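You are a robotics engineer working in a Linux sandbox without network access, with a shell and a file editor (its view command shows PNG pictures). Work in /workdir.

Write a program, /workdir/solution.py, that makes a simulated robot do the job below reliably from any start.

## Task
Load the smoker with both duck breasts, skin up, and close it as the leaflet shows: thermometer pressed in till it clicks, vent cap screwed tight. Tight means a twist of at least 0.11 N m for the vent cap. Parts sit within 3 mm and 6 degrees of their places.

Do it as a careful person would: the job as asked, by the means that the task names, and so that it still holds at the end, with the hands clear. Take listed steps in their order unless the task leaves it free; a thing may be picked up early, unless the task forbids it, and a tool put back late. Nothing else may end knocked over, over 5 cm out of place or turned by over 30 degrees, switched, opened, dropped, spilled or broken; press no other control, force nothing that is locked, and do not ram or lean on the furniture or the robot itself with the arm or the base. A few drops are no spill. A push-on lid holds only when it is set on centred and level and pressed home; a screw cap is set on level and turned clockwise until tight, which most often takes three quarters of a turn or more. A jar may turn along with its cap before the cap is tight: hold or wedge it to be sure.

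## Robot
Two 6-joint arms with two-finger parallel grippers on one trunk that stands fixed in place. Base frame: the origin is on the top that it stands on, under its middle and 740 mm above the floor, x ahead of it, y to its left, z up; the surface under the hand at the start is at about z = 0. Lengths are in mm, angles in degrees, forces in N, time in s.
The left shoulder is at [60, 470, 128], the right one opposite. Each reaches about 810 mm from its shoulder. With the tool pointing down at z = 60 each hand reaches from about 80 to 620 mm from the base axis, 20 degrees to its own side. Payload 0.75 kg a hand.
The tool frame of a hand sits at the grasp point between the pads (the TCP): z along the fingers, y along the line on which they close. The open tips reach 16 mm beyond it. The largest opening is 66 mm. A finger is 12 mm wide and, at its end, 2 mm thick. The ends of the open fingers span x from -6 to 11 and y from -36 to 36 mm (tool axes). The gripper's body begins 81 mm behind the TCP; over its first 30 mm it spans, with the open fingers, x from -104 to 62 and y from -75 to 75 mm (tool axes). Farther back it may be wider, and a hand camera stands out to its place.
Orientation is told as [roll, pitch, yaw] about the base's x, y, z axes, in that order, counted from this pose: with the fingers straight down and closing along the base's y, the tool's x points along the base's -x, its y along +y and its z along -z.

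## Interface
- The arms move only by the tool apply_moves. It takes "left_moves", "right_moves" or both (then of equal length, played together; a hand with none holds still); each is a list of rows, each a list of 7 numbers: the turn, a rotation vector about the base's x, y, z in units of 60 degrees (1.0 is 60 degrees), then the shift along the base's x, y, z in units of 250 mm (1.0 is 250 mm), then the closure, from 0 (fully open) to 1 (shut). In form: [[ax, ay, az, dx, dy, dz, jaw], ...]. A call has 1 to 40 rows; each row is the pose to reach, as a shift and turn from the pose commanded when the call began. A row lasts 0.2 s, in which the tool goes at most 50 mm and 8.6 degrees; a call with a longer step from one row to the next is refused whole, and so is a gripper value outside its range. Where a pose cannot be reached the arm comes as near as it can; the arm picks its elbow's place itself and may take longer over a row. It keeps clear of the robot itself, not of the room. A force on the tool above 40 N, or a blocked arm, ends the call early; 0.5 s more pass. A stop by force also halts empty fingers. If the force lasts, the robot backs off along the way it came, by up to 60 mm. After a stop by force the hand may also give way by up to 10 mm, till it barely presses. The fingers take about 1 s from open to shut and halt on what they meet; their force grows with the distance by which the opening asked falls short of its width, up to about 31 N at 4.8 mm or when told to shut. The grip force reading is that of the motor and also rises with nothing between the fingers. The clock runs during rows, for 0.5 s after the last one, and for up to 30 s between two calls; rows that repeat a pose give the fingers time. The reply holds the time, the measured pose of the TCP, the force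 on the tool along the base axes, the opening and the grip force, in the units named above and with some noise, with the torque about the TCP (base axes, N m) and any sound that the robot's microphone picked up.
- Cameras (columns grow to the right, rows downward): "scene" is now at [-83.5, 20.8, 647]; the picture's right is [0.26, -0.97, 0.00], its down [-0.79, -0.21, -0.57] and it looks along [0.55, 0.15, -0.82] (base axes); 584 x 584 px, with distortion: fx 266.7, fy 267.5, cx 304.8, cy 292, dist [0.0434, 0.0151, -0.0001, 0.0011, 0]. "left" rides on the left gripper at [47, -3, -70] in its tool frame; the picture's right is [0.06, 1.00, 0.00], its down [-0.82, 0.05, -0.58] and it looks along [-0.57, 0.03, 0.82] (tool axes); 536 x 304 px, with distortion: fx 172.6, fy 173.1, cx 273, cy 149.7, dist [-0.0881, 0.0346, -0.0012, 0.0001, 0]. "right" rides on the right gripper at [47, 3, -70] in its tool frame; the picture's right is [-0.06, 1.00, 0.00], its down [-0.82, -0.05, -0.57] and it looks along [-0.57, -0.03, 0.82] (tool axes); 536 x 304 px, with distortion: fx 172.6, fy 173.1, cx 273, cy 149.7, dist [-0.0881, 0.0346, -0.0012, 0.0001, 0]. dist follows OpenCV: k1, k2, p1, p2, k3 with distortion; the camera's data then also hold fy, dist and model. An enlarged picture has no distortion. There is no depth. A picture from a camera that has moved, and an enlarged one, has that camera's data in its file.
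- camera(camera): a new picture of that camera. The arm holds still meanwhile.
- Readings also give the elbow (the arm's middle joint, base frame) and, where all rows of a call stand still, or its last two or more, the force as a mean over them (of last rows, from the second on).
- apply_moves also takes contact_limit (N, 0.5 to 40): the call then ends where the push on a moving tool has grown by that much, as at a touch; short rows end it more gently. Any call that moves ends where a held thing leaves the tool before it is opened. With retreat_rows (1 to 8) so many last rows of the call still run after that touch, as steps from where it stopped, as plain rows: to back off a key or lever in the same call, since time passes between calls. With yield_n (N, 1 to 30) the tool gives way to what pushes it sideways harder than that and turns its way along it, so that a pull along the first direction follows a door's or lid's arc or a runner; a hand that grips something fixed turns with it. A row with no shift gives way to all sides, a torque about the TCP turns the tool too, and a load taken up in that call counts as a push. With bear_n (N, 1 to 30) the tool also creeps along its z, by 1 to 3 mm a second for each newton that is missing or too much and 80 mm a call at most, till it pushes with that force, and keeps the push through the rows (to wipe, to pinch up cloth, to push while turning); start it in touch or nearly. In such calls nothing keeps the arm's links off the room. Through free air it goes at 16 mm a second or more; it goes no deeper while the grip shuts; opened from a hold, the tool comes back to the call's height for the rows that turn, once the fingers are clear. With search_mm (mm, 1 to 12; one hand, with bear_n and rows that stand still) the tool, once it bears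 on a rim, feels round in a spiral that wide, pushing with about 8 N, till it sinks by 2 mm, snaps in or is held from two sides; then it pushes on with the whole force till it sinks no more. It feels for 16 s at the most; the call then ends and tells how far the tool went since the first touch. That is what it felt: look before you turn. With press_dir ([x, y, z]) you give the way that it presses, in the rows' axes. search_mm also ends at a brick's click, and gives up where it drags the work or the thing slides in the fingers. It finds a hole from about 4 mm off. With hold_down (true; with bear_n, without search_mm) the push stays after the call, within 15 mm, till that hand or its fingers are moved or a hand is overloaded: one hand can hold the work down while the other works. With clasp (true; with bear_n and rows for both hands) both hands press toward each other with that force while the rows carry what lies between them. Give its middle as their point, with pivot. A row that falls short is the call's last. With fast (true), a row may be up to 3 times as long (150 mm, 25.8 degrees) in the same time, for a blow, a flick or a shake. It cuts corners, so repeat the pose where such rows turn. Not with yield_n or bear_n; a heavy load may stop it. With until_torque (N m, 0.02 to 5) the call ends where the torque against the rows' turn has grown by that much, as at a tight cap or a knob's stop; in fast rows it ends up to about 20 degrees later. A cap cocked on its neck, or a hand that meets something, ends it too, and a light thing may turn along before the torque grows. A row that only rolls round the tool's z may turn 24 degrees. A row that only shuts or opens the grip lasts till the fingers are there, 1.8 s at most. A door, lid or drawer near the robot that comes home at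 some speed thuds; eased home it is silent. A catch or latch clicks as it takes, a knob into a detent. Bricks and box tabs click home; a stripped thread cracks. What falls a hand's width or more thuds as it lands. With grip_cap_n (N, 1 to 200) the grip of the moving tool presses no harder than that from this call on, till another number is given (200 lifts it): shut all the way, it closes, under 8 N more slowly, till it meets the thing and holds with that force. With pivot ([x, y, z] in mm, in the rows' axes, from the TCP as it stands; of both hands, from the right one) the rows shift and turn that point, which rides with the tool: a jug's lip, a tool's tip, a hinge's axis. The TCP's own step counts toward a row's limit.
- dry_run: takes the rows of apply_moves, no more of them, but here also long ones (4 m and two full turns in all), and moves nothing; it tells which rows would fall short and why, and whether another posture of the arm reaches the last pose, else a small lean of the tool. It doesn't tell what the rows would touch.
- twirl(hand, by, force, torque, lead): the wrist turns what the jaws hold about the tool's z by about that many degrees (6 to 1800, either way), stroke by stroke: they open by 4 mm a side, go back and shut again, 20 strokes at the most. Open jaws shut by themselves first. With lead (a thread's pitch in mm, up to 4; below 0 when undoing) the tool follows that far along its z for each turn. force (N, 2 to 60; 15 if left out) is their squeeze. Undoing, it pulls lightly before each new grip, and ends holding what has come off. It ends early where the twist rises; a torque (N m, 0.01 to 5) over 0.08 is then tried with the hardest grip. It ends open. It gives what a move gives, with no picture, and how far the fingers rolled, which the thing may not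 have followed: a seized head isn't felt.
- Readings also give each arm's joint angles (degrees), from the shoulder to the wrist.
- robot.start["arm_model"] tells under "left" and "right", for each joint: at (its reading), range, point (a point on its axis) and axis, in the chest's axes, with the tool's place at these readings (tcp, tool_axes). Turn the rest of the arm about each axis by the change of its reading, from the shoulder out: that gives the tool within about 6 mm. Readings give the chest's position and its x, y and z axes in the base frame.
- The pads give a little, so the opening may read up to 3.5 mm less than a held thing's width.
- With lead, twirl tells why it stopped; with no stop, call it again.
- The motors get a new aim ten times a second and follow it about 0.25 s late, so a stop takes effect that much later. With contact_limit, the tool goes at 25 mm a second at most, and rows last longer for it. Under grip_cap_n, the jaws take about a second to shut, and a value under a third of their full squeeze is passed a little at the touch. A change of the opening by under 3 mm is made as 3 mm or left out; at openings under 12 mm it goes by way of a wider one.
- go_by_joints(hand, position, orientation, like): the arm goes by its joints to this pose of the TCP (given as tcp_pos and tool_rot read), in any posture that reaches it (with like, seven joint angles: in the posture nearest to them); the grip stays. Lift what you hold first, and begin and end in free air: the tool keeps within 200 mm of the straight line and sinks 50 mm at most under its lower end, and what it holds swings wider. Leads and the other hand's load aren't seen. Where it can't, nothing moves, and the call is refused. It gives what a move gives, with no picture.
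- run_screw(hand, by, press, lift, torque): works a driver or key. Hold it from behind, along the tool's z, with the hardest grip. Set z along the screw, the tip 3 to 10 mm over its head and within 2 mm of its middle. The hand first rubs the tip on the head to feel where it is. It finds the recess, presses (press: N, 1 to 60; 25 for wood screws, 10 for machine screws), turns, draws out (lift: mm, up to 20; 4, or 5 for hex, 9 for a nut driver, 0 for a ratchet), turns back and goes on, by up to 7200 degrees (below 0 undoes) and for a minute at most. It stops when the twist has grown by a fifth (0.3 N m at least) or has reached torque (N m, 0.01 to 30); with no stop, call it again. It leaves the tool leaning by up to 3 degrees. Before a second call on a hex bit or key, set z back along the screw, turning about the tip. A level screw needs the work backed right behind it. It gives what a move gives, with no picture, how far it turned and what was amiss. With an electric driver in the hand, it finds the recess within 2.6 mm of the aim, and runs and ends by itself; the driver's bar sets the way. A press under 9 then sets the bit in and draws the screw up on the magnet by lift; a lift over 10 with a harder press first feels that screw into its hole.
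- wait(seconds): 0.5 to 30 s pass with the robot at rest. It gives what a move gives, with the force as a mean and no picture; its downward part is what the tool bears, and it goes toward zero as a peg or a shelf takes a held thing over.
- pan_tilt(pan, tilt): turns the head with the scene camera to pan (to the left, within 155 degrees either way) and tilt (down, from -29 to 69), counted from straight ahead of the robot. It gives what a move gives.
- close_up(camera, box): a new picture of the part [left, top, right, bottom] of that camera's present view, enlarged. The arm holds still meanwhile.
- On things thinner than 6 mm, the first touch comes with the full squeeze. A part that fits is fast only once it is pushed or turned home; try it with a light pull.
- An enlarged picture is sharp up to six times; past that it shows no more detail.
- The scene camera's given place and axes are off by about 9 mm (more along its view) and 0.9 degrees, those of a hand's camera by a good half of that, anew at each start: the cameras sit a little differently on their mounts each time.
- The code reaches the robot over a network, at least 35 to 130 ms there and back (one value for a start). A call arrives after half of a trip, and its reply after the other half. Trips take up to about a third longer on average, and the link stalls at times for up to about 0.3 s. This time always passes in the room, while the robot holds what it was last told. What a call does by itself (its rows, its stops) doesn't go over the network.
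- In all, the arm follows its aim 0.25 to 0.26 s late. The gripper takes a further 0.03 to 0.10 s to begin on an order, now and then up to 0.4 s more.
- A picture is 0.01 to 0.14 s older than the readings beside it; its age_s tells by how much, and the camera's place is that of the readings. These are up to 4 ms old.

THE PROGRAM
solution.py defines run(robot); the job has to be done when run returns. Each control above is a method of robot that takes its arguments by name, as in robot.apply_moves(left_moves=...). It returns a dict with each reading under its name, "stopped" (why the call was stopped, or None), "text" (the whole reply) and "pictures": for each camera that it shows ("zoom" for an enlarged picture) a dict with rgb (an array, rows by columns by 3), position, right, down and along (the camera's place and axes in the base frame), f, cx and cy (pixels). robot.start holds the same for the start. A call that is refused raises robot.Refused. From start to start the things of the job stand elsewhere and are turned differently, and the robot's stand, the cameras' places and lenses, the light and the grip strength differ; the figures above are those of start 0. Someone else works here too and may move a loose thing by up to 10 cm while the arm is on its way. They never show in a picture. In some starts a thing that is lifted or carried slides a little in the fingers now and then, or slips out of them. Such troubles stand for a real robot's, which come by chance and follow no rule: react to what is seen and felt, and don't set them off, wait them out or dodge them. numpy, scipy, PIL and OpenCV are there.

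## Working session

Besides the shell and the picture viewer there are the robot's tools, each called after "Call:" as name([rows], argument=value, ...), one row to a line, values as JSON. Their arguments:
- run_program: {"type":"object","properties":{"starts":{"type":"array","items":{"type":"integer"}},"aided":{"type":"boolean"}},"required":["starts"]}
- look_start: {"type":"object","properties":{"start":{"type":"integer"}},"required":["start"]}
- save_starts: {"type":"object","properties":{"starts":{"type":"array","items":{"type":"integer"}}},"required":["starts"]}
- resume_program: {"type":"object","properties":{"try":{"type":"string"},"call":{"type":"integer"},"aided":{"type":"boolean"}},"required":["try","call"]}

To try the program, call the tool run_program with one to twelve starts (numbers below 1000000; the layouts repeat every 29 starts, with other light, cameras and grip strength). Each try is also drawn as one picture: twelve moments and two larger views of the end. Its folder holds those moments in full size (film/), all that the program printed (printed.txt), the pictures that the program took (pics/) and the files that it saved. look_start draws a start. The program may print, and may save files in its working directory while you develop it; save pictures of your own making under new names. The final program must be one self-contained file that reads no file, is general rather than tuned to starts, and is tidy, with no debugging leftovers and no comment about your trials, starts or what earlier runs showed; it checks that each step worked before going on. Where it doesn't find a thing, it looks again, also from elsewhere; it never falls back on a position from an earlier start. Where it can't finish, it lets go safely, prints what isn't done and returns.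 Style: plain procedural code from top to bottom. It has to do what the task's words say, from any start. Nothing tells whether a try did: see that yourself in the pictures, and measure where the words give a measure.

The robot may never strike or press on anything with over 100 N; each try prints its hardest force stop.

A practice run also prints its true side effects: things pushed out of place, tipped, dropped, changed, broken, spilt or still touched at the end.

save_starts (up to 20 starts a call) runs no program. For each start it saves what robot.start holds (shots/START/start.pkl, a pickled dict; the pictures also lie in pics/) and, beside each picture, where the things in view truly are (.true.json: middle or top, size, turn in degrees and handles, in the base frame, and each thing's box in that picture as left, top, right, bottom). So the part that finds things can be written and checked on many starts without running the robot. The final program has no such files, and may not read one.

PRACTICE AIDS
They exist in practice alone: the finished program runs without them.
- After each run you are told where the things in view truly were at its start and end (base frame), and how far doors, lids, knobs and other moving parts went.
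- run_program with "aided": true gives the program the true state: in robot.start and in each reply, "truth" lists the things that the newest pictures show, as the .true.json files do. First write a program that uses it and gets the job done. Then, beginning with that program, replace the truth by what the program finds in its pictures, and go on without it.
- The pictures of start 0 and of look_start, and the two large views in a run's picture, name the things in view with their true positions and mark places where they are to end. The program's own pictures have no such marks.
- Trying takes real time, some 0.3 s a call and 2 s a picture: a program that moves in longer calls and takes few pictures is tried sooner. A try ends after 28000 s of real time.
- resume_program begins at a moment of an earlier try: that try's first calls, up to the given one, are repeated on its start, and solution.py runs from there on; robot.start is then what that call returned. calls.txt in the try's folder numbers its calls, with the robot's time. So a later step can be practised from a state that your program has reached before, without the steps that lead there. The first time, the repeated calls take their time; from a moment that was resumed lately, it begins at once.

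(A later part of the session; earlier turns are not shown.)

```bash
cd /workdir/dev; cat src/30_belief.py src/40_fit.py
```

```text
# ---------------------------------------------------------------- belief
# An arm's errors are its joints' offsets, their play, their sag under its own weight, their sag under
# a load and its base's place.

PLAY = np.array([0.25, 0.15, 0.2, 0.25, 0.25, 0.15])
PLAY_TRAVEL = np.array([1.5, 8.0, 8.0, 1.5, 2.0, 2.0])
SPREAD = {**{hand: np.r_[0.9, 0.9, 0.9, 2.2, 2.2, 2.2, PLAY, 0.5, 0.5, 0.4, 0.4, 0.0, 1.5, 1.5, 1.0] for hand in HANDS},
          **{hand + ' camera': np.r_[4.5, 4.5, 4.5, 0.4, 0.4, 0.4] for hand in HANDS},
          'scene camera': np.r_[5.0, 5.0, 10.0, 0.7, 0.7, 0.7],
          **{name: np.ones(6) for name in PARTS}}
ENDS = np.cumsum([len(spread) for spread in SPREAD.values()])
SLOT = {name: np.arange(end - len(spread), end) for (name, spread), end in zip(SPREAD.items(), ENDS)}
FIT_NOISE = np.array([0.25, 0.25, 0.3, 0.15, 0.15, 0.1])


def camera_pose(picture):
    T = shift(*picture['position'])
    u, _, v = np.linalg.svd(np.array([picture['right'], picture['down'], picture['along']]).T)
    T[:3, :3] = u @ v
    return T


def begin(robot):
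    start = robot.start
    state.clear()
    state.update(robot=robot, reply=start, lens=start['pictures'], head=camera_pose(start['pictures']['scene']),
                 errors=np.zeros(ENDS[-1]), cover=np.diag(np.concatenate(list(SPREAD.values())) ** 2),
                 poses={}, parent={}, fitted=set(), fixtures={}, random=np.random.default_rng(0),
                 q={hand: joints(hand, read_pose(start, hand)) for hand in HANDS},
                 mount={hand: inv(read_pose(start, hand)) @ camera_pose(start['pictures'][hand]) for hand in HANDS})


def joint_errors(hand, q, errors):
    e = errors[SLOT[hand]]
    elbow, wrist, tool = links(hand, q)
    outward = np.array([np.cos(np.radians(q[0])), np.sin(np.radians(q[0])), 0])
    weight = np.cross(tool[:3, 2], [0, 0, -1])
    wrist_levers = [weight @ wrist[:3, 2], weight @ wrist[:3, 1]]
    reaches = [(a[:3, 3] - b) @ outward / 300 for a, b in ((wrist, SHOULDER[hand]), (tool, SHOULDER[hand]), (tool, elbow[:3, 3]))]
    sag = e[12:16] * [reaches[0] - 1.3, reaches[2] - 1, *wrist_levers] + e[16] * np.r_[reaches[1:], 2 * np.array(wrist_levers)]
    return e[:6] + e[6:12] + np.r_[0, sag, 0]


def where(name, errors=None):
    """The believed true pose of a hand, a camera or a part."""
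    errors = state['errors'] if errors is None else errors
    e = errors[SLOT[name]]
    if name in HANDS:
        q = state['q'][name]
        return shift(*e[17:]) @ links(name, q + joint_errors(name, q, errors))[2]
    if name == 'scene camera':
        return state['head'] @ twist(e)
    if name.endswith('camera'):
        hand = name.split()[0]
        return where(hand, errors) @ state['mount'][hand] @ twist(e)
    own = state['poses'][name] @ twist(e)
    return where(state['parent'][name], errors) @ own if state['parent'][name] else own


def holder(name):
    return state['parent'].get(name) if state['parent'].get(name) in HANDS else None


def lineage(name):
    """A thing and all that carries it."""
    parent = name.split()[0] if name.endswith('camera') else state['parent'].get(name)
    return {name} | (lineage(parent) if parent in SLOT else set())


def forget(slots):
    state['errors'][slots] = state['cover'][slots] = state['cover'][:, slots] = 0


def loosen(name, spread):
    """Trust a part's pose less: along its carrier's axes, and about the fingertips if it is held."""
    own = state['poses'][name]
    pivot = shift(z=8) if holder(name) else shift(*own[:3, 3])
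    root = np.array([untwist(inv(own) @ pivot @ twist(d) @ inv(pivot) @ own) for d in np.diag(spread) / 100]).T * 100
    state['cover'][np.ix_(SLOT[name], SLOT[name])] += root @ root.T


def set_part(name, T, spread, parent=None):
    """Believe anew that a part is at T: in a hand, on another part or loose."""
    if holder(name):
        forget(SLOT[holder(name)][16])
    state['poses'][name] = inv(where(parent)) @ T if parent else T
    state['parent'][name] = parent
    forget(SLOT[name])
    loosen(name, spread)


def expect_load(hand, sag):
    slot = SLOT[hand][16]
    state['errors'][slot], state['cover'][slot, slot] = sag, (0.6 * sag) ** 2


def note_joints(hand, q):
    keep = np.exp(-abs(q - state['q'][hand]) / PLAY_TRAVEL)
    i = SLOT[hand][6:12]
    state['q'][hand] = q
    state['errors'][i] *= keep
    state['cover'][i] *= keep[:, None]
    state['cover'][:, i] *= keep
    state['cover'][i, i] += (1 - keep ** 2) * PLAY ** 2


def relation(viewer, name):
    """The pose of one thing in the frame of another, and its derivative by the errors."""
    T = inv(where(viewer)) @ where(name)
    slope = np.zeros((6, ENDS[-1]))
    for key in lineage(viewer) ^ lineage(name):
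        for i in SLOT[key]:
            errors = state['errors'].copy()
            errors[i] += 0.1
            slope[:, i] = untwist(inv(T) @ inv(where(viewer, errors)) @ where(name, errors)) / 0.1
    return T, slope


def learn(slope, root, change, precision):
    """Take in a fit, which is told in units of its prior's spread (root)."""
    gain = state['cover'] @ slope.T @ inv(root).T
    state['errors'] += gain @ change
    state['cover'] -= gain @ (np.eye(6) - inv(precision)) @ gain.T
    for name in state['poses']:
        state['poses'][name] = state['poses'][name] @ twist(state['errors'][SLOT[name]])
        state['errors'][SLOT[name]] = 0


def assume_level(name, carrier, z):
    """Believe that a part rests level at this height on its carrier."""
    T, slope = relation(carrier, name)
    root = np.linalg.cholesky(slope @ state['cover'] @ slope.T + np.eye(6) * 1e-3)
    spread = np.array([1e3, 1e3, 0.4, 0.25, 0.25, 1e3])
    miss = untwist(inv(T) @ shift(*T[:2, 3], z) @ turn(z=yaw_of(T))) / spread
    weight = root / spread[:, None]
    precision = np.eye(6) + weight.T @ weight
    learn(slope, root, np.linalg.solve(precision, weight.T @ miss), precision)


# ---------------------------------------------------------------- fitting edges to pictures

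def project(picture, points):
    return points[..., :2] / np.maximum(points[..., 2:], 1) * picture['f'] + [picture['cx'], picture['cy']]


def gradients(picture):
    if 'gradients' not in picture:
        image = cv2.GaussianBlur(np.log(picture['rgb'].astype(np.float32) + 20), (0, 0), 0.9)
        picture['gradients'] = cv2.Sobel(image, -1, 1, 0, scale=1 / 8), cv2.Sobel(image, -1, 0, 1, scale=1 / 8)
    return picture['gradients']


def robot_mask(picture, camera):
    """Where the robot fills the picture."""
    mask = np.zeros(picture['rgb'].shape[:2], np.uint8)
    view = inv(where(camera + ' camera'))
    for hand in HANDS:
        tool = where(hand)
        width = state['reply'][hand + '_width']
        lumps = [carry(tool, finger) for finger in fingers(width) + fingers(width, CARRIAGE)]
        if hand != camera:
            elbow, wrist, _ = links(hand, state['q'][hand])
            bones = SHOULDER[hand] * [1, 1, 0], SHOULDER[hand], elbow[:3, 3], wrist[:3, 3], carry(tool, np.array([0, 0, -130]))
            lumps += [carry(tool, corners(solid)) for solid in GRIPPER]
            lumps += [np.vstack([a + BALL * r, b + BALL * r]) for a, b, r in zip(bones, bones[1:], (70, 45, 48, 48))]
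        for lump in lumps:
            points = carry(view, lump)
            points = points[points[:, 2] > 5]
            if len(points) > 2:
                cv2.fillConvexPoly(mask, cv2.convexHull(np.clip(project(picture, points), -2e4, 2e4).astype(np.int32)), 1)
    return cv2.dilate(mask, np.ones((7, 7), np.uint8)) > 0


def edge_candidates(picture, pixels, normals, reach):
    """The strongest edges across each sample: their offsets in pixels and their weights."""
    steps = np.arange(-reach - 1, reach + 2)
    tangents = normals[:, ::-1] * [1, -1]
    gx = gy = 0
    for side in (-2, 0, 2):
        grid = ((pixels + side * tangents)[:, None] + steps[:, None] * normals[:, None]).astype(np.float32)
        gx, gy = (g + cv2.remap(image, grid, None, cv2.INTER_LINEAR) / 3 for g, image in zip((gx, gy), gradients(picture)))
    across, along = (norm(gx * v[:, :1, None] + gy * v[:, 1:, None], axis=2) / 1.73 for v in (normals, tangents))
    a, b, c = across[:, :-2], across[:, 1:-1], across[:, 2:]
    strength = np.where((b > a) & (b >= c), np.maximum(b - 2 * along[:, 1:-1], 0), 0)
    offsets = steps[1:-1] + np.clip(0.5 * (a - c) / np.minimum(a - 2 * b + c, -1e-9), -0.5, 0.5)
    best = np.argsort(-strength, 1)[:, :8]
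    strength = np.take_along_axis(strength, best, 1)
    return np.take_along_axis(offsets, best, 1), strength ** 2 / (strength ** 2 + 0.015 ** 2)


def guesses(slopes, offsets, weights, blur, start, count=600):
    """Likely pose changes, each grown from a few edges drawn at random."""
    random, rows = state['random'], np.arange(count)
    mean, cover = np.tile(-start, (count, 1)), np.tile(np.eye(6), (count, 1, 1))
    odds = weights.max(1) + 1e-6
    for _ in range(10):
        i = random.choice(len(slopes), count, p=odds / odds.sum())
        gain = np.einsum('hab,hb->ha', cover, slopes[i])
        variance = (gain * slopes[i]).sum(1) + blur ** 2
        miss = offsets[i] - (slopes[i] * mean).sum(1, keepdims=True)
        merit = np.log(weights[i] + 1e-9) - 0.5 * miss ** 2 / variance[:, None] + random.gumbel(size=miss.shape)
        k = merit.argmax(1)
        trust = (merit[rows, k] > -3.5) / variance
        mean += gain * (miss[rows, k] * trust)[:, None]
        cover -= gain[:, :, None] * gain[:, None] * trust[:, None, None]
    some = slice(None, None, max(1, len(slopes) // 150))
    miss = offsets[some] - (mean @ slopes[some].T)[:, :, None]
    support = (weights[some] * np.exp(-0.5 * (miss / (1.5 * blur)) ** 2)).max(2).sum(1) * some.step
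    return list(mean[np.argsort(((mean + start) ** 2).sum(1) - support)[:12]])


def polish(slopes, offsets, weights, blur, start, change):
    rows = np.arange(len(slopes))
    for _ in range(6):
        miss = offsets - (slopes @ change)[:, None]
        match = weights * np.exp(-0.5 * (miss / blur) ** 2)
        k = match.argmax(1)
        support = match[rows, k]
        pull = slopes.T * support / (2 * blur) ** 2
        precision = pull @ slopes + np.eye(6)
        change = change + np.linalg.solve(precision, pull @ miss[rows, k] - change - start)
    return support.sum() - ((change + start) ** 2).sum(), change, support, precision


def samples(picture, edges, solids, screens, T):
    """The edge samples of a thing at T (camera frame) that the picture shows: points, pixels and normals."""
    eye = inv(T)[:3, 3]
    points, along = outline(edges, eye)
    seen = carry(T, points)
    pixels = project(picture, seen)
    size = np.array(picture['rgb'].shape[1::-1])
    ok = (seen[:, 2] > 20) & (pixels > 3).all(1) & (pixels < size - 4).all(1) & ~hidden(solids, eye, points)
    for other_solids, other in screens:
        ok &= ~hidden(other_solids, inv(other)[:3, 3], carry(inv(other), seen))
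    if 'mask' in picture:
        ok[ok] = ~picture['mask'][pixels[ok, 1].astype(int), pixels[ok, 0].astype(int)]
    tangents = unit(project(picture, carry(T, points[ok] + 0.2 * along[ok])) - pixels[ok])
    return points[ok], pixels[ok], tangents[:, ::-1] * [-1, 1]


def fit(views, T, root, solids=(), screens=(), rounds=((True, 2.5), (True, 1.6), (False, 1.2), (False, 0.9))):
    """Fit a thing near T to views (picture, edges). Gives its change, that one's precision and each sample's support."""
    total, precision, support = np.zeros(6), np.eye(6), np.zeros(0)
    for wide, blur in rounds:
        now = T @ twist(root @ total)
        found = []
        for picture, edges in views:
            points, pixels, normals = samples(picture, edges, solids, screens, now)
            if len(points) >= 8:
                moved = [project(picture, carry(T @ twist(root @ (total + step)), points)) for step in np.eye(6) * 0.02]
                slopes = ((np.array(moved) - pixels) * normals).sum(2).T / 0.02
                grain = np.hypot(1, 0.22 * picture['f'] / carry(now, points)[:, 2:])
                reach = int(min(60, 2.5 * norm(slopes, axis=1).mean() * wide + 5 * grain.mean()))
                offsets, weights = edge_candidates(picture, pixels, normals, reach)
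                found.append((slopes / grain, offsets / grain, weights))
        if not found:
            return np.zeros(6), np.eye(6), np.zeros(0)
        data = [np.vstack(column) for column in zip(*found)]
        trials = [np.zeros(6)] + (guesses(*data, blur, total) if wide else [])
        _, change, support, precision = max((polish(*data, blur, total, trial) for trial in trials), key=lambda result: result[0])
        total = total + change
    return total, precision, support


def snap(camera, box=None):
    """A new picture without distortion, of the whole view or a part of it."""
    height, width = state['lens'][camera]['rgb'].shape[:2]
    box = np.clip(box if box is not None else [0, 0, width, height], 0, [width, height] * 2)
    picture = dict(state['robot'].close_up(camera=camera, box=[int(v) for v in box])['pictures']['zoom'])
    if camera == 'scene':
        state['head'] = camera_pose(picture)
    return picture


def snap_around(camera, points, margin):
    """A picture that is enlarged round these points."""
    lens = state['lens'][camera]
    size = np.array(lens['rgb'].shape[1::-1])
    seen = carry(inv(where(camera + ' camera')), (points[:, None] + BALL * margin).reshape(-1, 3))
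    pixels = np.clip(project(lens, seen), 0, size)
    low, high = pixels.min(0), pixels.max(0)
    half = size / 2 * np.clip(((high - low) / size).max(), 1 / 6, 1)
    middle = np.clip((low + high) / 2, half, size - half)
    return snap(camera, np.r_[middle - half, middle + half])


def screens_for(name, viewer):
    view = inv(where(viewer))
    return [(SOLIDS[kind_of(other)], view @ where(other)) for other in state['poses'] if other != name]


def measure(picture, camera, name):
    """Fit a part to a picture and believe the result if its edges are there. Gives None if it is out of sight."""
    viewer, kind = camera + ' camera', kind_of(name)
    if 'mask' not in picture:
        picture['mask'] = robot_mask(picture, camera)
    T, slope = relation(viewer, name)
    root = np.linalg.cholesky(slope @ state['cover'] @ slope.T + np.diag(FIT_NOISE ** 2))
    change, precision, support = fit([(picture, EDGES[kind])], T, root, SOLIDS[kind], screens_for(name, viewer))
    if len(support) < 10:
        return None
    if support.mean() < 0.42 + 4 / len(support) or norm(change) > 5.5:
        return False if len(support) >= 30 else None
    learn(slope, root, change, precision)
    return True


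def look(camera, *names):
    """Look at parts with a camera, and tell for each whether it is about where it was expected."""
    picture = snap_around(camera, np.vstack([carry(where(name), EDGES[kind_of(name)][::4, :3]) for name in names]), 18)
    answers = []
    for name in names:
        seen = measure(picture, camera, name)
        if seen is False:
            loosen(name, [4, 0.3, 4, 1, 9, 3] if holder(name) else [5, 5, 0, 0, 0, 3] if name == 'pan' else [5, 5, 3, 3, 3, 4])
            seen = measure(picture, camera, name)
        answers.append(seen)
    return answers


def measure_fingers(hand, views):
    T, slope = relation(hand + ' camera', hand)
    root = np.linalg.cholesky(slope @ state['cover'] @ slope.T + np.diag(FIT_NOISE ** 2) / 4)
    change, precision, support = fit(views, T, root, rounds=((True, 4), (True, 2.5), (True, 1.5), (False, 1.2), (False, 0.9)))
    if support.mean() < 0.6:
        return False
    learn(slope, root, change, precision)
    return True
```

```bash
cd /workdir/dev; cat src/50_move.py src/60_plan.py src/70_act.py
```

```text
# ---------------------------------------------------------------- moving
# A joint rests short of its command by a bias and, against its last motion, by its friction. Both are learnt.

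FRICTION = np.array([0.2, 0.9, 0.3, 0.15, 0.2, 0.25])
SMALLEST_STEP = np.array([0.05, 0.06, 0.06, 0.1, 0.1, 0.1])


def begin_motion():
    state['drive'] = {hand: dict(command=state['q'][hand].copy(), jaw=0.0, sense=np.zeros(6), lag=np.c_[np.zeros(6), FRICTION],
                                 cover=np.array([np.diag([0.5, 0.3 * f]) ** 2 for f in FRICTION])) for hand in HANDS}


def note_reply(reply):
    state['reply'] = reply
    for hand in HANDS:
        note_joints(hand, joints(hand, read_pose(reply, hand)))


def forget_command(hand):
    """After a stop the robot commands about the pose that it has got to."""
    drive = state['drive'][hand]
    drive.update(command=state['q'][hand].copy(), sense=np.zeros(6))
    drive['lag'][:, 0] = 0
    drive['cover'][:, 0, 0] += 0.25


def send(hand, aims, step=40.0, **options):
    """Command these joint angles in turn, in rows of at most so many mm. Tells whether all rows were played."""
    drive, rows = state['drive'][hand], []
    for a, b in zip([drive['command']] + aims, aims):
        for count in itertools.count(1):
            between = [a + (b - a) * i / count for i in range(count + 1)]
            tools = [links(hand, q)[2] for q in between]
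            if all((np.array(apart(A, B)) <= [step, 8.2]).all() for A, B in zip(tools, tools[1:])):
                break
        rows += between[1:]
    while rows:
        origin, moves = links(hand, drive['command'])[2], []
        while rows and len(moves) < 40 and apart(origin, links(hand, rows[0])[2])[1] < 160:
            drive['command'] = rows.pop(0)
            T = links(hand, drive['command'])[2]
            moves.append(np.r_[untwist(T @ inv(origin))[3:] / 60, (T - origin)[:3, 3] / 250, drive['jaw']].tolist())
        note_reply(state['robot'].apply_moves(**{hand + '_moves': moves}, **options))
        if state['reply']['stopped']:
            forget_command(hand)
            return False
    return True


def reading_for(hand, T):
    """The joint readings at which the tool is truly at T."""
    q = joints(hand, shift(*-state['errors'][SLOT[hand]][17:]) @ T)
    return q - joint_errors(hand, q, state['errors'])


def move(hand, path, step=40.0, free=True, **options):
    """Take the tool through these true poses. In free air the joints' lag is learnt on the way."""
    drive, begun = state['drive'][hand], state['q'][hand]
    aims, last, aim, sense = [], begun, drive['command'], drive['sense']
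    for T in path:
        q = reading_for(hand, T)
        going = abs(q - last) > SMALLEST_STEP
        turning = going & (np.sign(q - last) != sense)
        sense = np.where(going, np.sign(q - last), sense)
        lag = drive['lag'][:, 0] + sense * drive['lag'][:, 1]
        if len(path) > 1 and not aims and turning.any():
            aims.append(np.where(turning, last + lag, aim))
        aim, last = np.where(going, q + lag, aim), np.where(going, q, last)
        aims.append(aim)
    drive['sense'] = sense
    done = send(hand, aims, step, **options)
    if done and free:
        for j in np.flatnonzero(last != begun):
            h, travel = np.array([1, sense[j]]), min(abs(last[j] - begun[j]), 30)
            cover = drive['cover'][j] + np.diag([0.05 + 0.008 * travel, (0.04 + 0.004 * travel) * FRICTION[j]]) ** 2
            gain = cover @ h / (h @ cover @ h + 0.11 ** 2)
            drive['lag'][j] += gain * (drive['command'][j] - state['q'][hand][j] - h @ drive['lag'][j])
            drive['cover'][j] = cover - np.outer(gain, h @ cover)
        drive['lag'][:, 1] = np.clip(drive['lag'][:, 1], 0.3 * FRICTION, 2.5 * FRICTION)
    return done


def straight(A, B, spacing=12.0):
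    """Poses along the straight way from A to B."""
    change = untwist(inv(A) @ B)
    count = int(max(norm(change[:3]) / spacing, norm(change[3:]) / 6)) + 1
    return [A @ twist(change * i / count) for i in range(1, count + 1)]


def glide(hand, T, **options):
    return move(hand, straight(where(hand), T), **options)


def align(hand, T, near, level=0.8, point=(0, 0, 0)):
    """Bring a point of the tool (tool frame) to its place at the pose T, sparing the coarse wrist joints."""
    point = np.array(point, float)
    for _ in range(8):
        now = where(hand)
        miss = carry(T, point) - carry(now, point)
        turned = apart(now, T)[1] > level
        if not turned and norm(miss * [1, 1, 0.5]) < near:
            return True
        if not turned:
            q = joints(hand, now)
            tips = [carry(links(hand, q + change)[2], point) for change in np.eye(6)[[0, 1, 2]] * 0.1]
            q[:3] += 0.1 * np.linalg.solve((np.array(tips) - carry(links(hand, q)[2], point)).T, miss)
        if not glide(hand, T if turned else links(hand, q)[2]):
            return False
    return norm((carry(T, point) - carry(where(hand), point)) * [1, 1, 0.5]) < 2 * near


def set_jaw(hand, width, **options):
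    drive = state['drive'][hand]
    drive['jaw'] = float(np.clip(1 - width / 66, 0, 1))
    send(hand, [drive['command']] * 2, **options)
    return state['reply'][hand + '_width']


# ---------------------------------------------------------------- planning

BULK = {**SOLIDS, 'rack': SOLIDS['rack'] + [block(101.5, 65.5, 0, 25.5)]}
ROBOT_PARTS = [(True, 0, 0, 45, 45, 0, 700, 0), *[(True, 50, y, 95, 95, 0, 130, 0) for y in (-470, 470)]]
# Per kind: the height of the fingertips on the part, its width there and the squeeze.
GRIPS = {'cup': (7.5, 56, 20), 'puck': (11.2, 46.8, 20), 'tray': (6, 17.8, 200), 'rack': (42, 11.4, 200), 'duck': (3, 55, 6),
         'lid': (14, 37, 200), 'cap': (4, 31.6, 20), 'thermometer': (37, 44, 200)}
SEATS = {'cup': ('pan', 0, 4), 'puck': ('pan', 0, 9.2), 'tray': ('pan', 0, 30.4), 'rack': ('pan', 0, 33.8), 'duck': ('pan', 50, 62),
         'lid': ('pan', 0, 87.2), 'cap': ('lid', VENT, 16.5), 'thermometer': ('lid', GROMMET, -16.5)}
ROUND = ('cup', 'puck', 'cap', 'thermometer')


def gripper_cloud(width):
    """Points on the gripper, each with the room that it needs."""
    points = []
    for solid in GRIPPER:
        ends = corners(solid)
        points += [line(a, b, int(norm(a - b) / 14) + 1)[:, :3] for a, b in itertools.combinations(ends, 2) if (a != b).sum() == 1] + [ends]
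    for finger in fingers(width):
        points += [line(finger[i], finger[j], 7)[:, :3] for i, j in ((2, 4), (3, 5), (4, 6), (5, 7), (0, 8), (1, 9), (6, 10))] + [finger]
    points = np.vstack(points)
    return np.c_[points, np.interp(points[:, 2], [-80, -30, 8], [7, 3, 0])]


def clearance(cloud, poses, ignored=()):
    """The least room that a cloud has to spare at these poses."""
    points = np.vstack([carry(T, cloud[:, :3]) for T in poses])
    least = np.minimum(points[:, 2], distance(ROBOT_PARTS, points))
    things = [(BULK[kind_of(name)], where(name)) for name in state['poses'] if name not in ignored]
    for solids, T in things + list(state['fixtures'].values()):
        least = np.minimum(least, distance(solids, carry(inv(T), points)))
    return (least - np.tile(cloud[:, 3], len(poses))).min()


def strain(hand, T):
    """A cost for the arm's posture at T; endless where it can't be taken."""
    span = norm(T[:3, 3] - HAND * T[:3, 2] - SHOULDER[hand])
    if not 170 < span < 594:
        return np.inf
    q = joints(hand, T) - state['errors'][SLOT[hand][:6]]
    spare = np.minimum(q - [-140, -100, 15, -120, 12, -166], [140, 67, 172, 120, 122, 166] - q)
    return np.inf if spare.min() < 0 else (np.maximum(15 - spare, 0) ** 2).sum() / 100 + (max(span - 560, 0) / 18) ** 2 + abs(q[5]) / 200


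def grasp_pose(kind, azimuth, lean, roll=0.0):
    """The tool's pose in the part's frame."""
    tips, width, _ = GRIPS[kind]
    T = turn(z=azimuth) @ turn(x=roll) @ turn(y=lean) @ DOWN @ shift(0 if kind == 'cap' else -2, 0, -10)
    if kind == 'rack':
        return shift(z=51.3) @ T
    return shift(z=tips - carry(T, FINGER[:2])[:, 2].min()) @ T


def grasps(kind):
    azimuths = (-90, 90) if kind in ('duck', 'rack') else range(0, 360, 15)
    rolls = (0, -10, 10, -20, 20, -30, 30) if kind == 'rack' else (0,)
    return [(grasp_pose(kind, azimuth, lean, roll), (np.hypot(lean, roll) / 18) ** 2)
            for azimuth in azimuths for lean in range(-48, 49, 8) for roll in rolls]


def seats(name):
    """The poses, in the frame of the part that carries it, at which a part counts as being in its place."""
    kind = kind_of(name)
    _, x, z = SEATS[kind]
    sides = [x]
    if kind == 'duck':
        taken = [(inv(where('pan')) @ where(other))[0, 3] for other in state['fitted'] if kind_of(other) == 'duck' and other != name]
        sides = [side for side in (x, -x) if all(side * other < 0 for other in taken)]
    return [shift(side, 0, z) @ turn(z=yaw) for side in sides for yaw in range(0, 360, 15 if kind in ROUND else 180)]


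def hover_height(name, T):
    """How far a part has to be lifted from the pose T to pass over the pan."""
    top = 94 if kind_of(name) not in ('cap', 'thermometer') else 112
    return max(top + 8 - T[2, 3], 20) if distance([block(140, 100, -10, 200)], carry(inv(where('pan')), T[None, :3, 3]))[0] < 0 else 30


def pick_cost(name, hand, grasp):
    T = where(name) @ grasp
    return max(strain(hand, T), strain(hand, shift(z=hover_height(name, where(name))) @ T), strain(hand, T @ shift(z=-45))) + (tilt_of(T @ DOWN) / 30) ** 2


def put_cost(name, hand, grasp, target):
    return max(strain(hand, shift(z=z) @ target @ grasp) for z in (0, hover_height(name, target)))


def openings(kind):
    """How far the jaws open to take a part and to leave it."""
    width = GRIPS[kind][1]
    return min(width + 24, 66), width + (6 if kind == 'duck' else 10)


def best_ways(name, hands, choices, targets):
    """The free ways (cost, hand, grasp, target's number) to take a part and put it at one of the targets, cheapest first."""
    kind, ways, known = kind_of(name), [], {}
    for hand, (grasp, effort) in itertools.product(hands, choices):
        taking = 0 if holder(name) else pick_cost(name, hand, grasp)
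        for number, (target, extra) in enumerate(targets if taking < np.inf else ()):
            key = hand, (np.round(target @ grasp, 1) + 0.0).tobytes()
            if key not in known:
                known[key] = put_cost(name, hand, grasp, target)
            if known[key] + extra < np.inf:
                ways.append((effort + taking + known[key] + extra, hand, grasp, number))
    wide, narrow = (gripper_cloud(width) for width in openings(kind))
    rated = []
    for cost, hand, grasp, number in sorted(ways, key=lambda way: way[0]):
        if rated and cost > min(way[0] for way in rated):
            break
        take, leave = where(name) @ grasp, targets[number][0] @ grasp
        checks = [(narrow, [shift(z=z) @ leave for z in (0, 15, 30, 50)], (name,))]
        if not holder(name):
            checks.append((wide, [take @ shift(z=-z) for z in (0, 20, 45)] + [shift(z=30) @ take], ()))
        for cloud, poses, ignored in checks:
            key = (np.round(poses[0], 1) + 0.0).tobytes()
            if key not in known:
                known[key] = clearance(cloud, poses, ignored)
            cost += np.inf if known[key] < -0.5 else 0
        if cost < np.inf:
            rated.append((cost, hand, grasp, number))
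    return sorted(rated, key=lambda way: way[0])


def within_reach(hand, T):
    """T, drawn toward the shoulder as far as the arm needs it."""
    wrist = T[:3, 3] - HAND * T[:3, 2] - SHOULDER[hand]
    radius = norm(wrist[:2])
    allowed = np.clip(radius, 120, np.sqrt(596 ** 2 - wrist[2] ** 2))
    return shift(*wrist[:2] * (allowed / radius - 1)) @ T


def travel(hand, goal):
    """Take the tool, with what it holds, to a pose in free air by a way that touches nothing."""
    start, goal = where(hand), within_reach(hand, goal)
    held = [name for name in state['poses'] if holder(name) == hand]
    cloud = gripper_cloud(state['reply'][hand + '_width'])[::2]
    for name in held:
        points = carry(inv(start) @ where(name), EDGES[kind_of(name)][::3, :3])
        cloud = np.vstack([cloud, np.c_[points, np.zeros(len(points))]])
    needed = min(15, clearance(cloud, [start, goal], held) - 2)
    routes = []
    for height, bow in itertools.product((0, 130, 160, 190, 230, 290), (0, 0.5, 1)):
        A, B = (within_reach(hand, shift(z=max(height - T[2, 3], 0)) @ T) for T in (start, goal))
        qa, qb = joints(hand, A), joints(hand, B)
        count = int(max(apart(A, B)[0] / 32, abs(qb - qa).max() / 6)) + 2
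        route = straight(start, A, 25) if apart(start, A)[0] > 1 else []
        for s in np.arange(1, count + 1) / count:
            s = s - np.sin(2 * np.pi * s) / 16
            T = links(hand, qa + (qb - qa) * s)[2]
            T[:3, 3] = (A + (B - A) * s)[:3, 3]
            T[0, 3] += bow * np.sin(np.pi * s) * (320 - T[0, 3])
            route.append(within_reach(hand, T))
        route += straight(B, goal, 25) if apart(B, goal)[0] > 1 else []
        routes.append((min(clearance(cloud, route[1:-1] or route, held), needed), route))
        if routes[-1][0] >= needed:
            break
    return move(hand, max(routes, key=lambda entry: entry[0])[1], step=48)


def park(hand):
    travel(hand, shift(260, SHOULDER[hand][1], 290) @ DOWN)


# ---------------------------------------------------------------- taking and putting

# Per kind: the heights over its seat of the last pause and of the release, and the arm's sag under it.
LOWERING = {'cup': (9, -0.5, 0.03), 'puck': (14, -0.5, 0.01), 'tray': (5, 1, 0.2), 'rack': (5, 1, 0.1), 'duck': (7, 2, 0.1),
            'lid': (11, -0.5, 0.2), 'cap': (12, -0.5, 0.01), 'thermometer': (37, 26, 0.02)}
UNGUIDED = ('tray', 'rack', 'duck')


def calibrate_fingers(hand):
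    """Find the hand camera's place from the fingers' edges."""
    views = []
    for width in (26, 66):
        edges = finger_edges(set_jaw(hand, width))
        views += [(snap(hand, box), edges) for box in (None, (170, 90, 375, 207))]
    state['mount'][hand] = inv(read_pose(state['reply'], hand)) @ camera_pose(views[-1][0])
    return measure_fingers(hand, views)


def holds(name):
    width = GRIPS[kind_of(name)][1]
    return holder(name) is not None and abs(state['reply'][holder(name) + '_width'] - width + 1.5) < 4.5


def close_in(name, hand, grasp):
    """Bring the open fingers round a part under the hand's camera. Fails if the part isn't there any more."""
    travel(hand, where(name) @ grasp @ shift(z=-70))
    set_jaw(hand, openings(kind_of(name))[0])
    if not all(look(hand, name)):
        return False
    for _ in range(3):
        align(hand, where(name) @ grasp @ shift(z=-32), 1.5, 1.5)
        loosen(name, [1, 1, 0.3, 0.3, 0.3, 1])
        if not all(look(hand, name)):
            return False
        if apart(where(hand), where(name) @ grasp @ shift(z=-32))[0] < 2.5:
            break
    glide(hand, where(name) @ grasp, step=12, free=False)
    if not all(look(hand, name)):
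        return False
    goal = where(name) @ grasp
    if apart(where(hand), goal)[0] > 1.5:
        align(hand, shift(z=where(hand)[2, 3] - goal[2, 3]) @ goal, 1.2, 2.5)
    return True


def take(name, hand, grasp, lift):
    if not close_in(name, hand, grasp):
        return False
    set_jaw(hand, 0, grip_cap_n=GRIPS[kind_of(name)][2])
    set_part(name, where(name), [1.2, 1.2, 1.0, 2, 2.5, 2], hand)
    if holds(name):
        expect_load(hand, LOWERING[kind_of(name)][2])
        glide(hand, within_reach(hand, shift(z=lift) @ where(hand)), step=14)
    return holds(name) and look(hand, name)[0] is not False


def offset(name, target):
    """How far a part is from its target: sideways, upward and by angle."""
    T = inv(target) @ where(name)
    return norm(T[:2, 3]), T[2, 3], tilt_of(T) if kind_of(name) in ROUND else apart(target, where(name))[1]


def rise(hand, height):
    glide(hand, within_reach(hand, shift(z=height) @ where(hand)), step=14)


def let_go(name, carrier=None):
    hand = holder(name)
    set_part(name, where(name), [2, 2, 2, 2, 2, 1.5], carrier)
    set_jaw(hand, openings(kind_of(name))[1], grip_cap_n=200)
    rise(hand, max(hover_height(name, where(name)), 40))


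def watch(name, carrier):
    """Look at a held part and at its carrier. Tells whether both are about where they were expected."""
    loosen(name, [0.6, 0.1, 0.6, 0.2, 1.2, 0.4])
    answers = list(zip(look(holder(name), carrier, name), look('scene', carrier, name)))
    return all(any(pair) for pair in answers)


def steer(name, carrier, seat, lift, near):
    """Bring a held part to this height over its seat, which is given in the carrier's frame."""
    hand = holder(name)
    for _ in range(5):
        goal = shift(z=lift) @ where(carrier) @ seat @ inv(state['poses'][name])
        align(hand, goal, near * 0.7, 1.5 if kind_of(name) in ROUND else 0.8, state['poses'][name][:3, 3])
        if not (holds(name) and watch(name, carrier)):
            return False
        side, up, angle = offset(name, where(carrier) @ seat)
        if side < near and abs(up - lift) < 2 * near and angle < 2:
            break
    return side < 2 * near


def put(name, carrier, seat):
    """Lower a held part on to its seat."""
    hand, (pause, release, _) = holder(name), LOWERING[kind_of(name)]

    def goal(lift):
        return shift(z=lift) @ where(carrier) @ seat @ inv(state['poses'][name])

    hover = hover_height(name, where(carrier) @ seat)
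    travel(hand, goal(hover))
    if not (holds(name) and watch(name, carrier) and steer(name, carrier, seat, hover, 1.6)):
        return False
    for _ in range(4):
        glide(hand, goal(pause), step=12)
        if not steer(name, carrier, seat, pause, 0.9):
            return False
        if kind_of(name) in UNGUIDED:
            return steer(name, carrier, seat, release, 0.9)
        glide(hand, goal(release), step=6, free=False)
        if not (holds(name) and watch(name, carrier)):
            return False
        side, up, angle = offset(name, where(carrier) @ seat)
        if side < 2.5 and up < release + 3:
            return True
    return False
```

```bash
cd /workdir/dev; cat exp4.py harness.py build.sh sv.py ov.py
```

```text
from harness import *
import traceback
START=int(os.getcwd().split('start')[-1])
def refresh(robot,only=None):
    r=robot.close_up(camera='scene',box=[0,0,584,584]); N[0]+=1; tr=truths(r['truth'])
    for n,t in tr.items():
        if only and kind_of(n) not in(kind_of(only),'pan') or n in state['fitted'] or holder(n): continue
        T=truepose(t)
        if n=='pan' and only:
            if apart(T,where(n))[0]<5: continue
        set_part(n,T,[3,3,.3,.15,.15,2] if n=='pan' else [5,5,2,2,2,3])
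def txt(h):
    r=state['reply']; T=where(h); d=state['drive'][h]
    pr('   R',f1(T[:3,3]),'F',r[h+'_wrist_force'],'Mz %.3f'%(np.array(r[h+'_moment'])@T[:3,2]),'q5 %.1f lag %.2f'%(state['q'][h][5],d['command'][5]-state['q'][h][5]),'w',r[h+'_width'],r[h+'_gripper_force'],r['stopped'] or '')
def press(robot):
    n='thermometer'; W=where(n)
    G=[(shift(z=50)@turn(z=a)@turn(y=l)@DOWN@shift(-2.8,0,-16),(l/15)**2) for a in range(0,360,15) for l in range(-40,41,8)]
    c,h,g=min(((e+strain(h,W@g)+strain(h,shift(z=40)@W@g)+.3*(g[2,0]>0),h,g) for h in HANDS for g,e in G),key=lambda x:x[0]); pr('PRESS',h,c,tilt_of(g@DOWN))
    for o in HANDS:
        if o!=h: park(o)
    travel(h,shift(z=40)@W@g); set_jaw(h,66); look(h,'lid',n); offset(n,where('lid')@seats(n)[0]); set_jaw(h,0,grip_cap_n=200)
    align(h,shift(z=6)@where(n)@g,1); txt(h); T=where(n)@g
    if START%2:
        for f in(6,12,18,24,30):
            send(h,[state['drive'][h]['command']]*10,bear_n=f,press_dir=[0,0,-1]); txt(h)
            if 'click' in state['reply']['text']: break
        forget_command(h)
    else:
        q0=state['drive'][h]['command']; T0=links(h,q0)[2]
        for d in range(4,70,4):
            if not send(h,[joints(h,shift(z=-d)@T0)],step=4): break
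            txt(h)
            if 'click' in state['reply']['text']: break
    rise(h,45); set_jaw(h,66); loosen(n,[1,1,10,1,1,1]); look(h,'lid',n); offset(n,where('lid')@seats(n)[0]); park(h); report(robot)
def tighten(robot):
    n='cap'; W=shift(*where(n)[:3,3])
    c,h,g=min(((strain(h,W@g)+abs(joints(h,W@g)[5]+140)/10,h,g) for h in HANDS for g in[grasp_pose('cap',a,0) for a in range(0,360,5)]),key=lambda x:x[0]); pr('TIGHT',h,c)
    set_part(n,W,[1,1,1,1,1,0],'lid')
    for o in HANDS:
        if o!=h: park(o)
    for stroke in range(3):
        if not close_in(n,h,g): pr('noclose'); break
        set_jaw(h,0,grip_cap_n=(10,20,200)[START%3]); glide(h,shift(z=-2)@where(h),free=False); txt(h); high=0
        while state['q'][h][5]<150 and high<4:
            if not send(h,[state['drive'][h]['command']+[0,0,0,0,0,15 if not high else 3]]): break
            txt(h); high+=abs(np.array(state['reply'][h+'_moment'])@where(h)[:3,2])>.17
        set_jaw(h,50,grip_cap_n=200); rise(h,40); loosen(n,[1,1,2,1,1,0]); look(h,'lid',n); offset(n,where('lid')@seats(n)[0]); report(robot)
        if high: break
    park(h)
def run(robot):
  try:
    begin(robot); begin_motion()
    for h in HANDS: move(h,straight(where(h),shift(260,SHOULDER[h][1],290)@DOWN,40))
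    for h in HANDS: calibrate_fingers(h)
    refresh(robot)
    pr(look('scene','pan')); c=where('pan')[:3,3]
    for h in HANDS:
        a=np.degrees(np.arctan2(*(c-SHOULDER[h])[1::-1]))
        for da,z in((0,200),(60,170)):
            travel(h,shift(c[0],c[1],z)@turn(z=a+da)@shift(x=-30)@DOWN); look(h,'pan')
        park(h)
    for n in (['tray','rack','duck1','duck2'] if START%29==16 else ['lid','thermometer','cap']):
      carrier=SEATS[kind_of(n)][0]
      for attempt in range(3):
        S=seats(n); TS=[where(carrier)@x for x in S]; ex=[0]*len(S)
        if n=='lid': ex=[min(strain(h,T@shift(VENT,0,45)@turn(z=a)@DOWN) for a in(0,90,-90) for h in HANDS)+(T@[VENT,0,0,1])[0]/200 for T in TS]
        w=best_ways(n,[holder(n)],[(inv(state['poses'][n]),0)],list(zip(TS,ex))) if holder(n) else best_ways(n,HANDS,grasps(kind_of(n)),list(zip(TS,ex)))
        if not w: pr('no way',n); break
        c,h,g,k=w[0]; pr('WAY',n,h,c,tilt_of(g@DOWN))
        if not((holder(n) or take(n,h,g,hover_height(n,where(n)))) and put(n,carrier,S[k])):
            if holder(n) and not holds(n): let_go(n)
            rise(h,60); park(h); refresh(robot,n); look('scene','pan'); continue
        if n=='thermometer': glide(h,shift(z=-8)@where(h),step=4,free=False); txt(h)
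        let_go(n,carrier); state['fitted'].add(n); set_jaw(h,66); look(h,carrier,n); offset(n,where(carrier)@S[k])
        if n in('tray','rack','duck1','duck2'): assume_level(n,carrier,S[k][2,3]); loosen(n,[1,1,0,0,0,1]); look(h,carrier,n); offset(n,where(carrier)@S[k])
        park(h); look('scene',carrier,n); offset(n,where(carrier)@S[k]); report(robot)
        if n=='thermometer': press(robot)
        if n=='cap': tighten(robot)
        break
      if n not in state['fitted'] and n=='lid': break
  except Exception: pr(traceback.format_exc())
  dump()
from off import *
LOG=open('log.txt','w'); N=[0]; VIEWS=[]
os.makedirs('ov',exist_ok=True)
def pr(*a): print(f"[{state['reply'].get('t',0):.0f}]",*a,file=LOG,flush=True)
def f1(v): return ' '.join(f'{x:.1f}' for x in np.ravel(v))
def wrap(name,after):
    g=getattr(P,name)
    def w(*a,**k):
        r=g(*a,**k); after(r,*a,**k); return r
    setattr(P,name,w); globals()[name]=w
_fit=P.fit; LAST={}
def fitw(views,T,root,*a,**k):
    r=_fit(views,T,root,*a,**k); LAST.update(T0=T,T=T@twist(root@r[0]),sup=r[2],m=norm(r[0]),d=root@r[0]); return r
P.fit=fitw
_snap=P.snap
def snapw(cam,box=None):
    p=_snap(cam,box); N[0]+=1; p['no']=N[0]; return p
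P.snap=snapw
def m_after(r,p,cam,name,*a,**k):
    q=LAST['sup'].mean() if len(LAST['sup']) else 0; sc=screens_for(name,cam+' camera')
    if 'no' not in p: return
    pr(f"  see#{p['no']} {cam[0]} {name} {'ok' if r else 'FAIL' if r is False else 'none'} q{q:.2f} n{len(LAST['sup'])} m{LAST['m']:.1f} d {f1(LAST['d'])}")
    p['ov']=overlay(p,kind_of(name),LAST['T'],sc,im=p.get('ov'),col=(0,0,255) if 'ov' not in p else (0,255,0))
    im=p['ov'].copy(); cv2.putText(im,f"#{p['no']} {name} {q:.2f} t{state['reply'].get('t',0):.0f}",(4,16),0,.5,(0,255,255),1); cv2.imwrite(f"ov/{p['no']:03d}.jpg",im)
    VIEWS.append(dict(no=p['no'],name=name,cam=cam,T=LAST['T'],T0=LAST['T0'],q=q,ok=bool(r),sc=sc,f=p['f'],cx=p['cx'],cy=p['cy'],mask=np.packbits(p['mask']),held=holder(name),W=where(name)))
wrap('measure',m_after)
DRV=[]
def r_after(r,reply):
    if 'drive' in state: DRV.append({h:(state['drive'][h]['command'].copy(),state['q'][h].copy(),reply[h+'_wrist_force'],reply[h+'_moment'],reply['t']) for h in HANDS})
    if reply.get('stopped'): pr('  STOP',reply['stopped'])
    t=reply.get('text','')
    for l in t.split('\n'):
        if any(w in l.lower() for w in('sound','click','thud','crack','short','felt')): pr('  TEXT',l[:200])
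wrap('note_reply',r_after)
_sj=P.set_jaw
def set_jaw(h,w,**k):
    T=where(h); r=_sj(h,w,**k); pr(f"  jaw {h[0]} {w:.0f} -> {r} F{state['reply'][h+'_gripper_force']} moved {f1((where(h)-T)[:3,3])}"); return r
P.set_jaw=set_jaw
wrap('offset',lambda r,n,T: pr('  off',n,f1(r),'xy',f1((inv(where('pan'))@where(n))[:2,3]),'F',(state['reply'][holder(n)+'_wrist_force'][2],round(state['errors'][SLOT[holder(n)][16]],2)) if holder(n) else ''))
for n in('take','put','calibrate_fingers'):
    if hasattr(P,n): wrap(n,lambda r,*a,n=n,**k: pr(n,[x for x in a if isinstance(x,str)],r))
def dump(): pickle.dump(VIEWS,open('views.pkl','wb')); pickle.dump(DRV,open('drv.pkl','wb'))
def report(robot):
    r=robot.close_up(camera='scene',box=[0,0,584,584]); N[0]+=1
    if not r.get('truth'): return
    tr=truths(r['truth']); pan=truepose(tr['pan'])
    for n,t in tr.items():
        d=inv(pan)@truepose(t); d=d if abs(yaw_of(inv(pan)@where('pan')))<90 else turn(z=180)@d
        if n!='pan' and norm(d[:2,3])<125: pr('TRUE',n,f1(d[:3,3]),f"yaw {yaw_of(d):.0f} tilt {t['tilt']}")
#!/bin/bash
cd /workdir/dev; cat src/*.py > prog.py
# python sv.py scale cols run:no run:no ...
from vv import *
ims=[]; C={}
for a in sys.argv[3:]:
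    r,no=a.split(':'); r=glob.glob(f'../runs/{r[:3]}_start{r[4:]}')[0].split('/')[-1]
    V=C.get(r) or C.setdefault(r,loadviews(r)); vs=[v for v in V if v['no']==int(no)]; p=vpic(vs[0]); im=None; sc=float(sys.argv[1])
    for v,c in zip(vs,[(0,0,255),(0,255,0),(255,0,255)]): im=overlay(p,kind_of(v['name']),v['T'],v['sc'],im=im,col=c,sc=sc)
    if vs[0]['cam']=='scene': im=cv2.resize(im,None,fx=.8,fy=.8,interpolation=cv2.INTER_AREA); im=im[(len(im)-int(380*sc))//2:][:int(380*sc)].copy()
    cv2.putText(im,a+' '+' '.join(f"{v['name']} {v['q']:.2f}" for v in vs),(4,16),0,.5,(0,255,255),1); ims.append(im)
mont(ims,int(sys.argv[2]),'a')
from off import *
r=sys.argv[1]; ims=[]
F=sorted(glob.glob(f'/workdir/runs/{r}/pics/*_zoom.png'),key=lambda f:int(f.split('/')[-1].split('_')[0]))
for a in sys.argv[2].split(','):
    if a[0]=='r': im=cv2.imread(F[int(a[1:])-1]); im=(255*(im/255.)**.7).astype(np.uint8)
    else: im=cv2.imread(f'/workdir/runs/{r}/ov/{int(a):03d}.jpg')
    ims.append(im)
mont(ims,int(sys.argv[3]) if len(sys.argv)>3 else 3,'a',float(sys.argv[4]) if len(sys.argv)>4 else 1)
```

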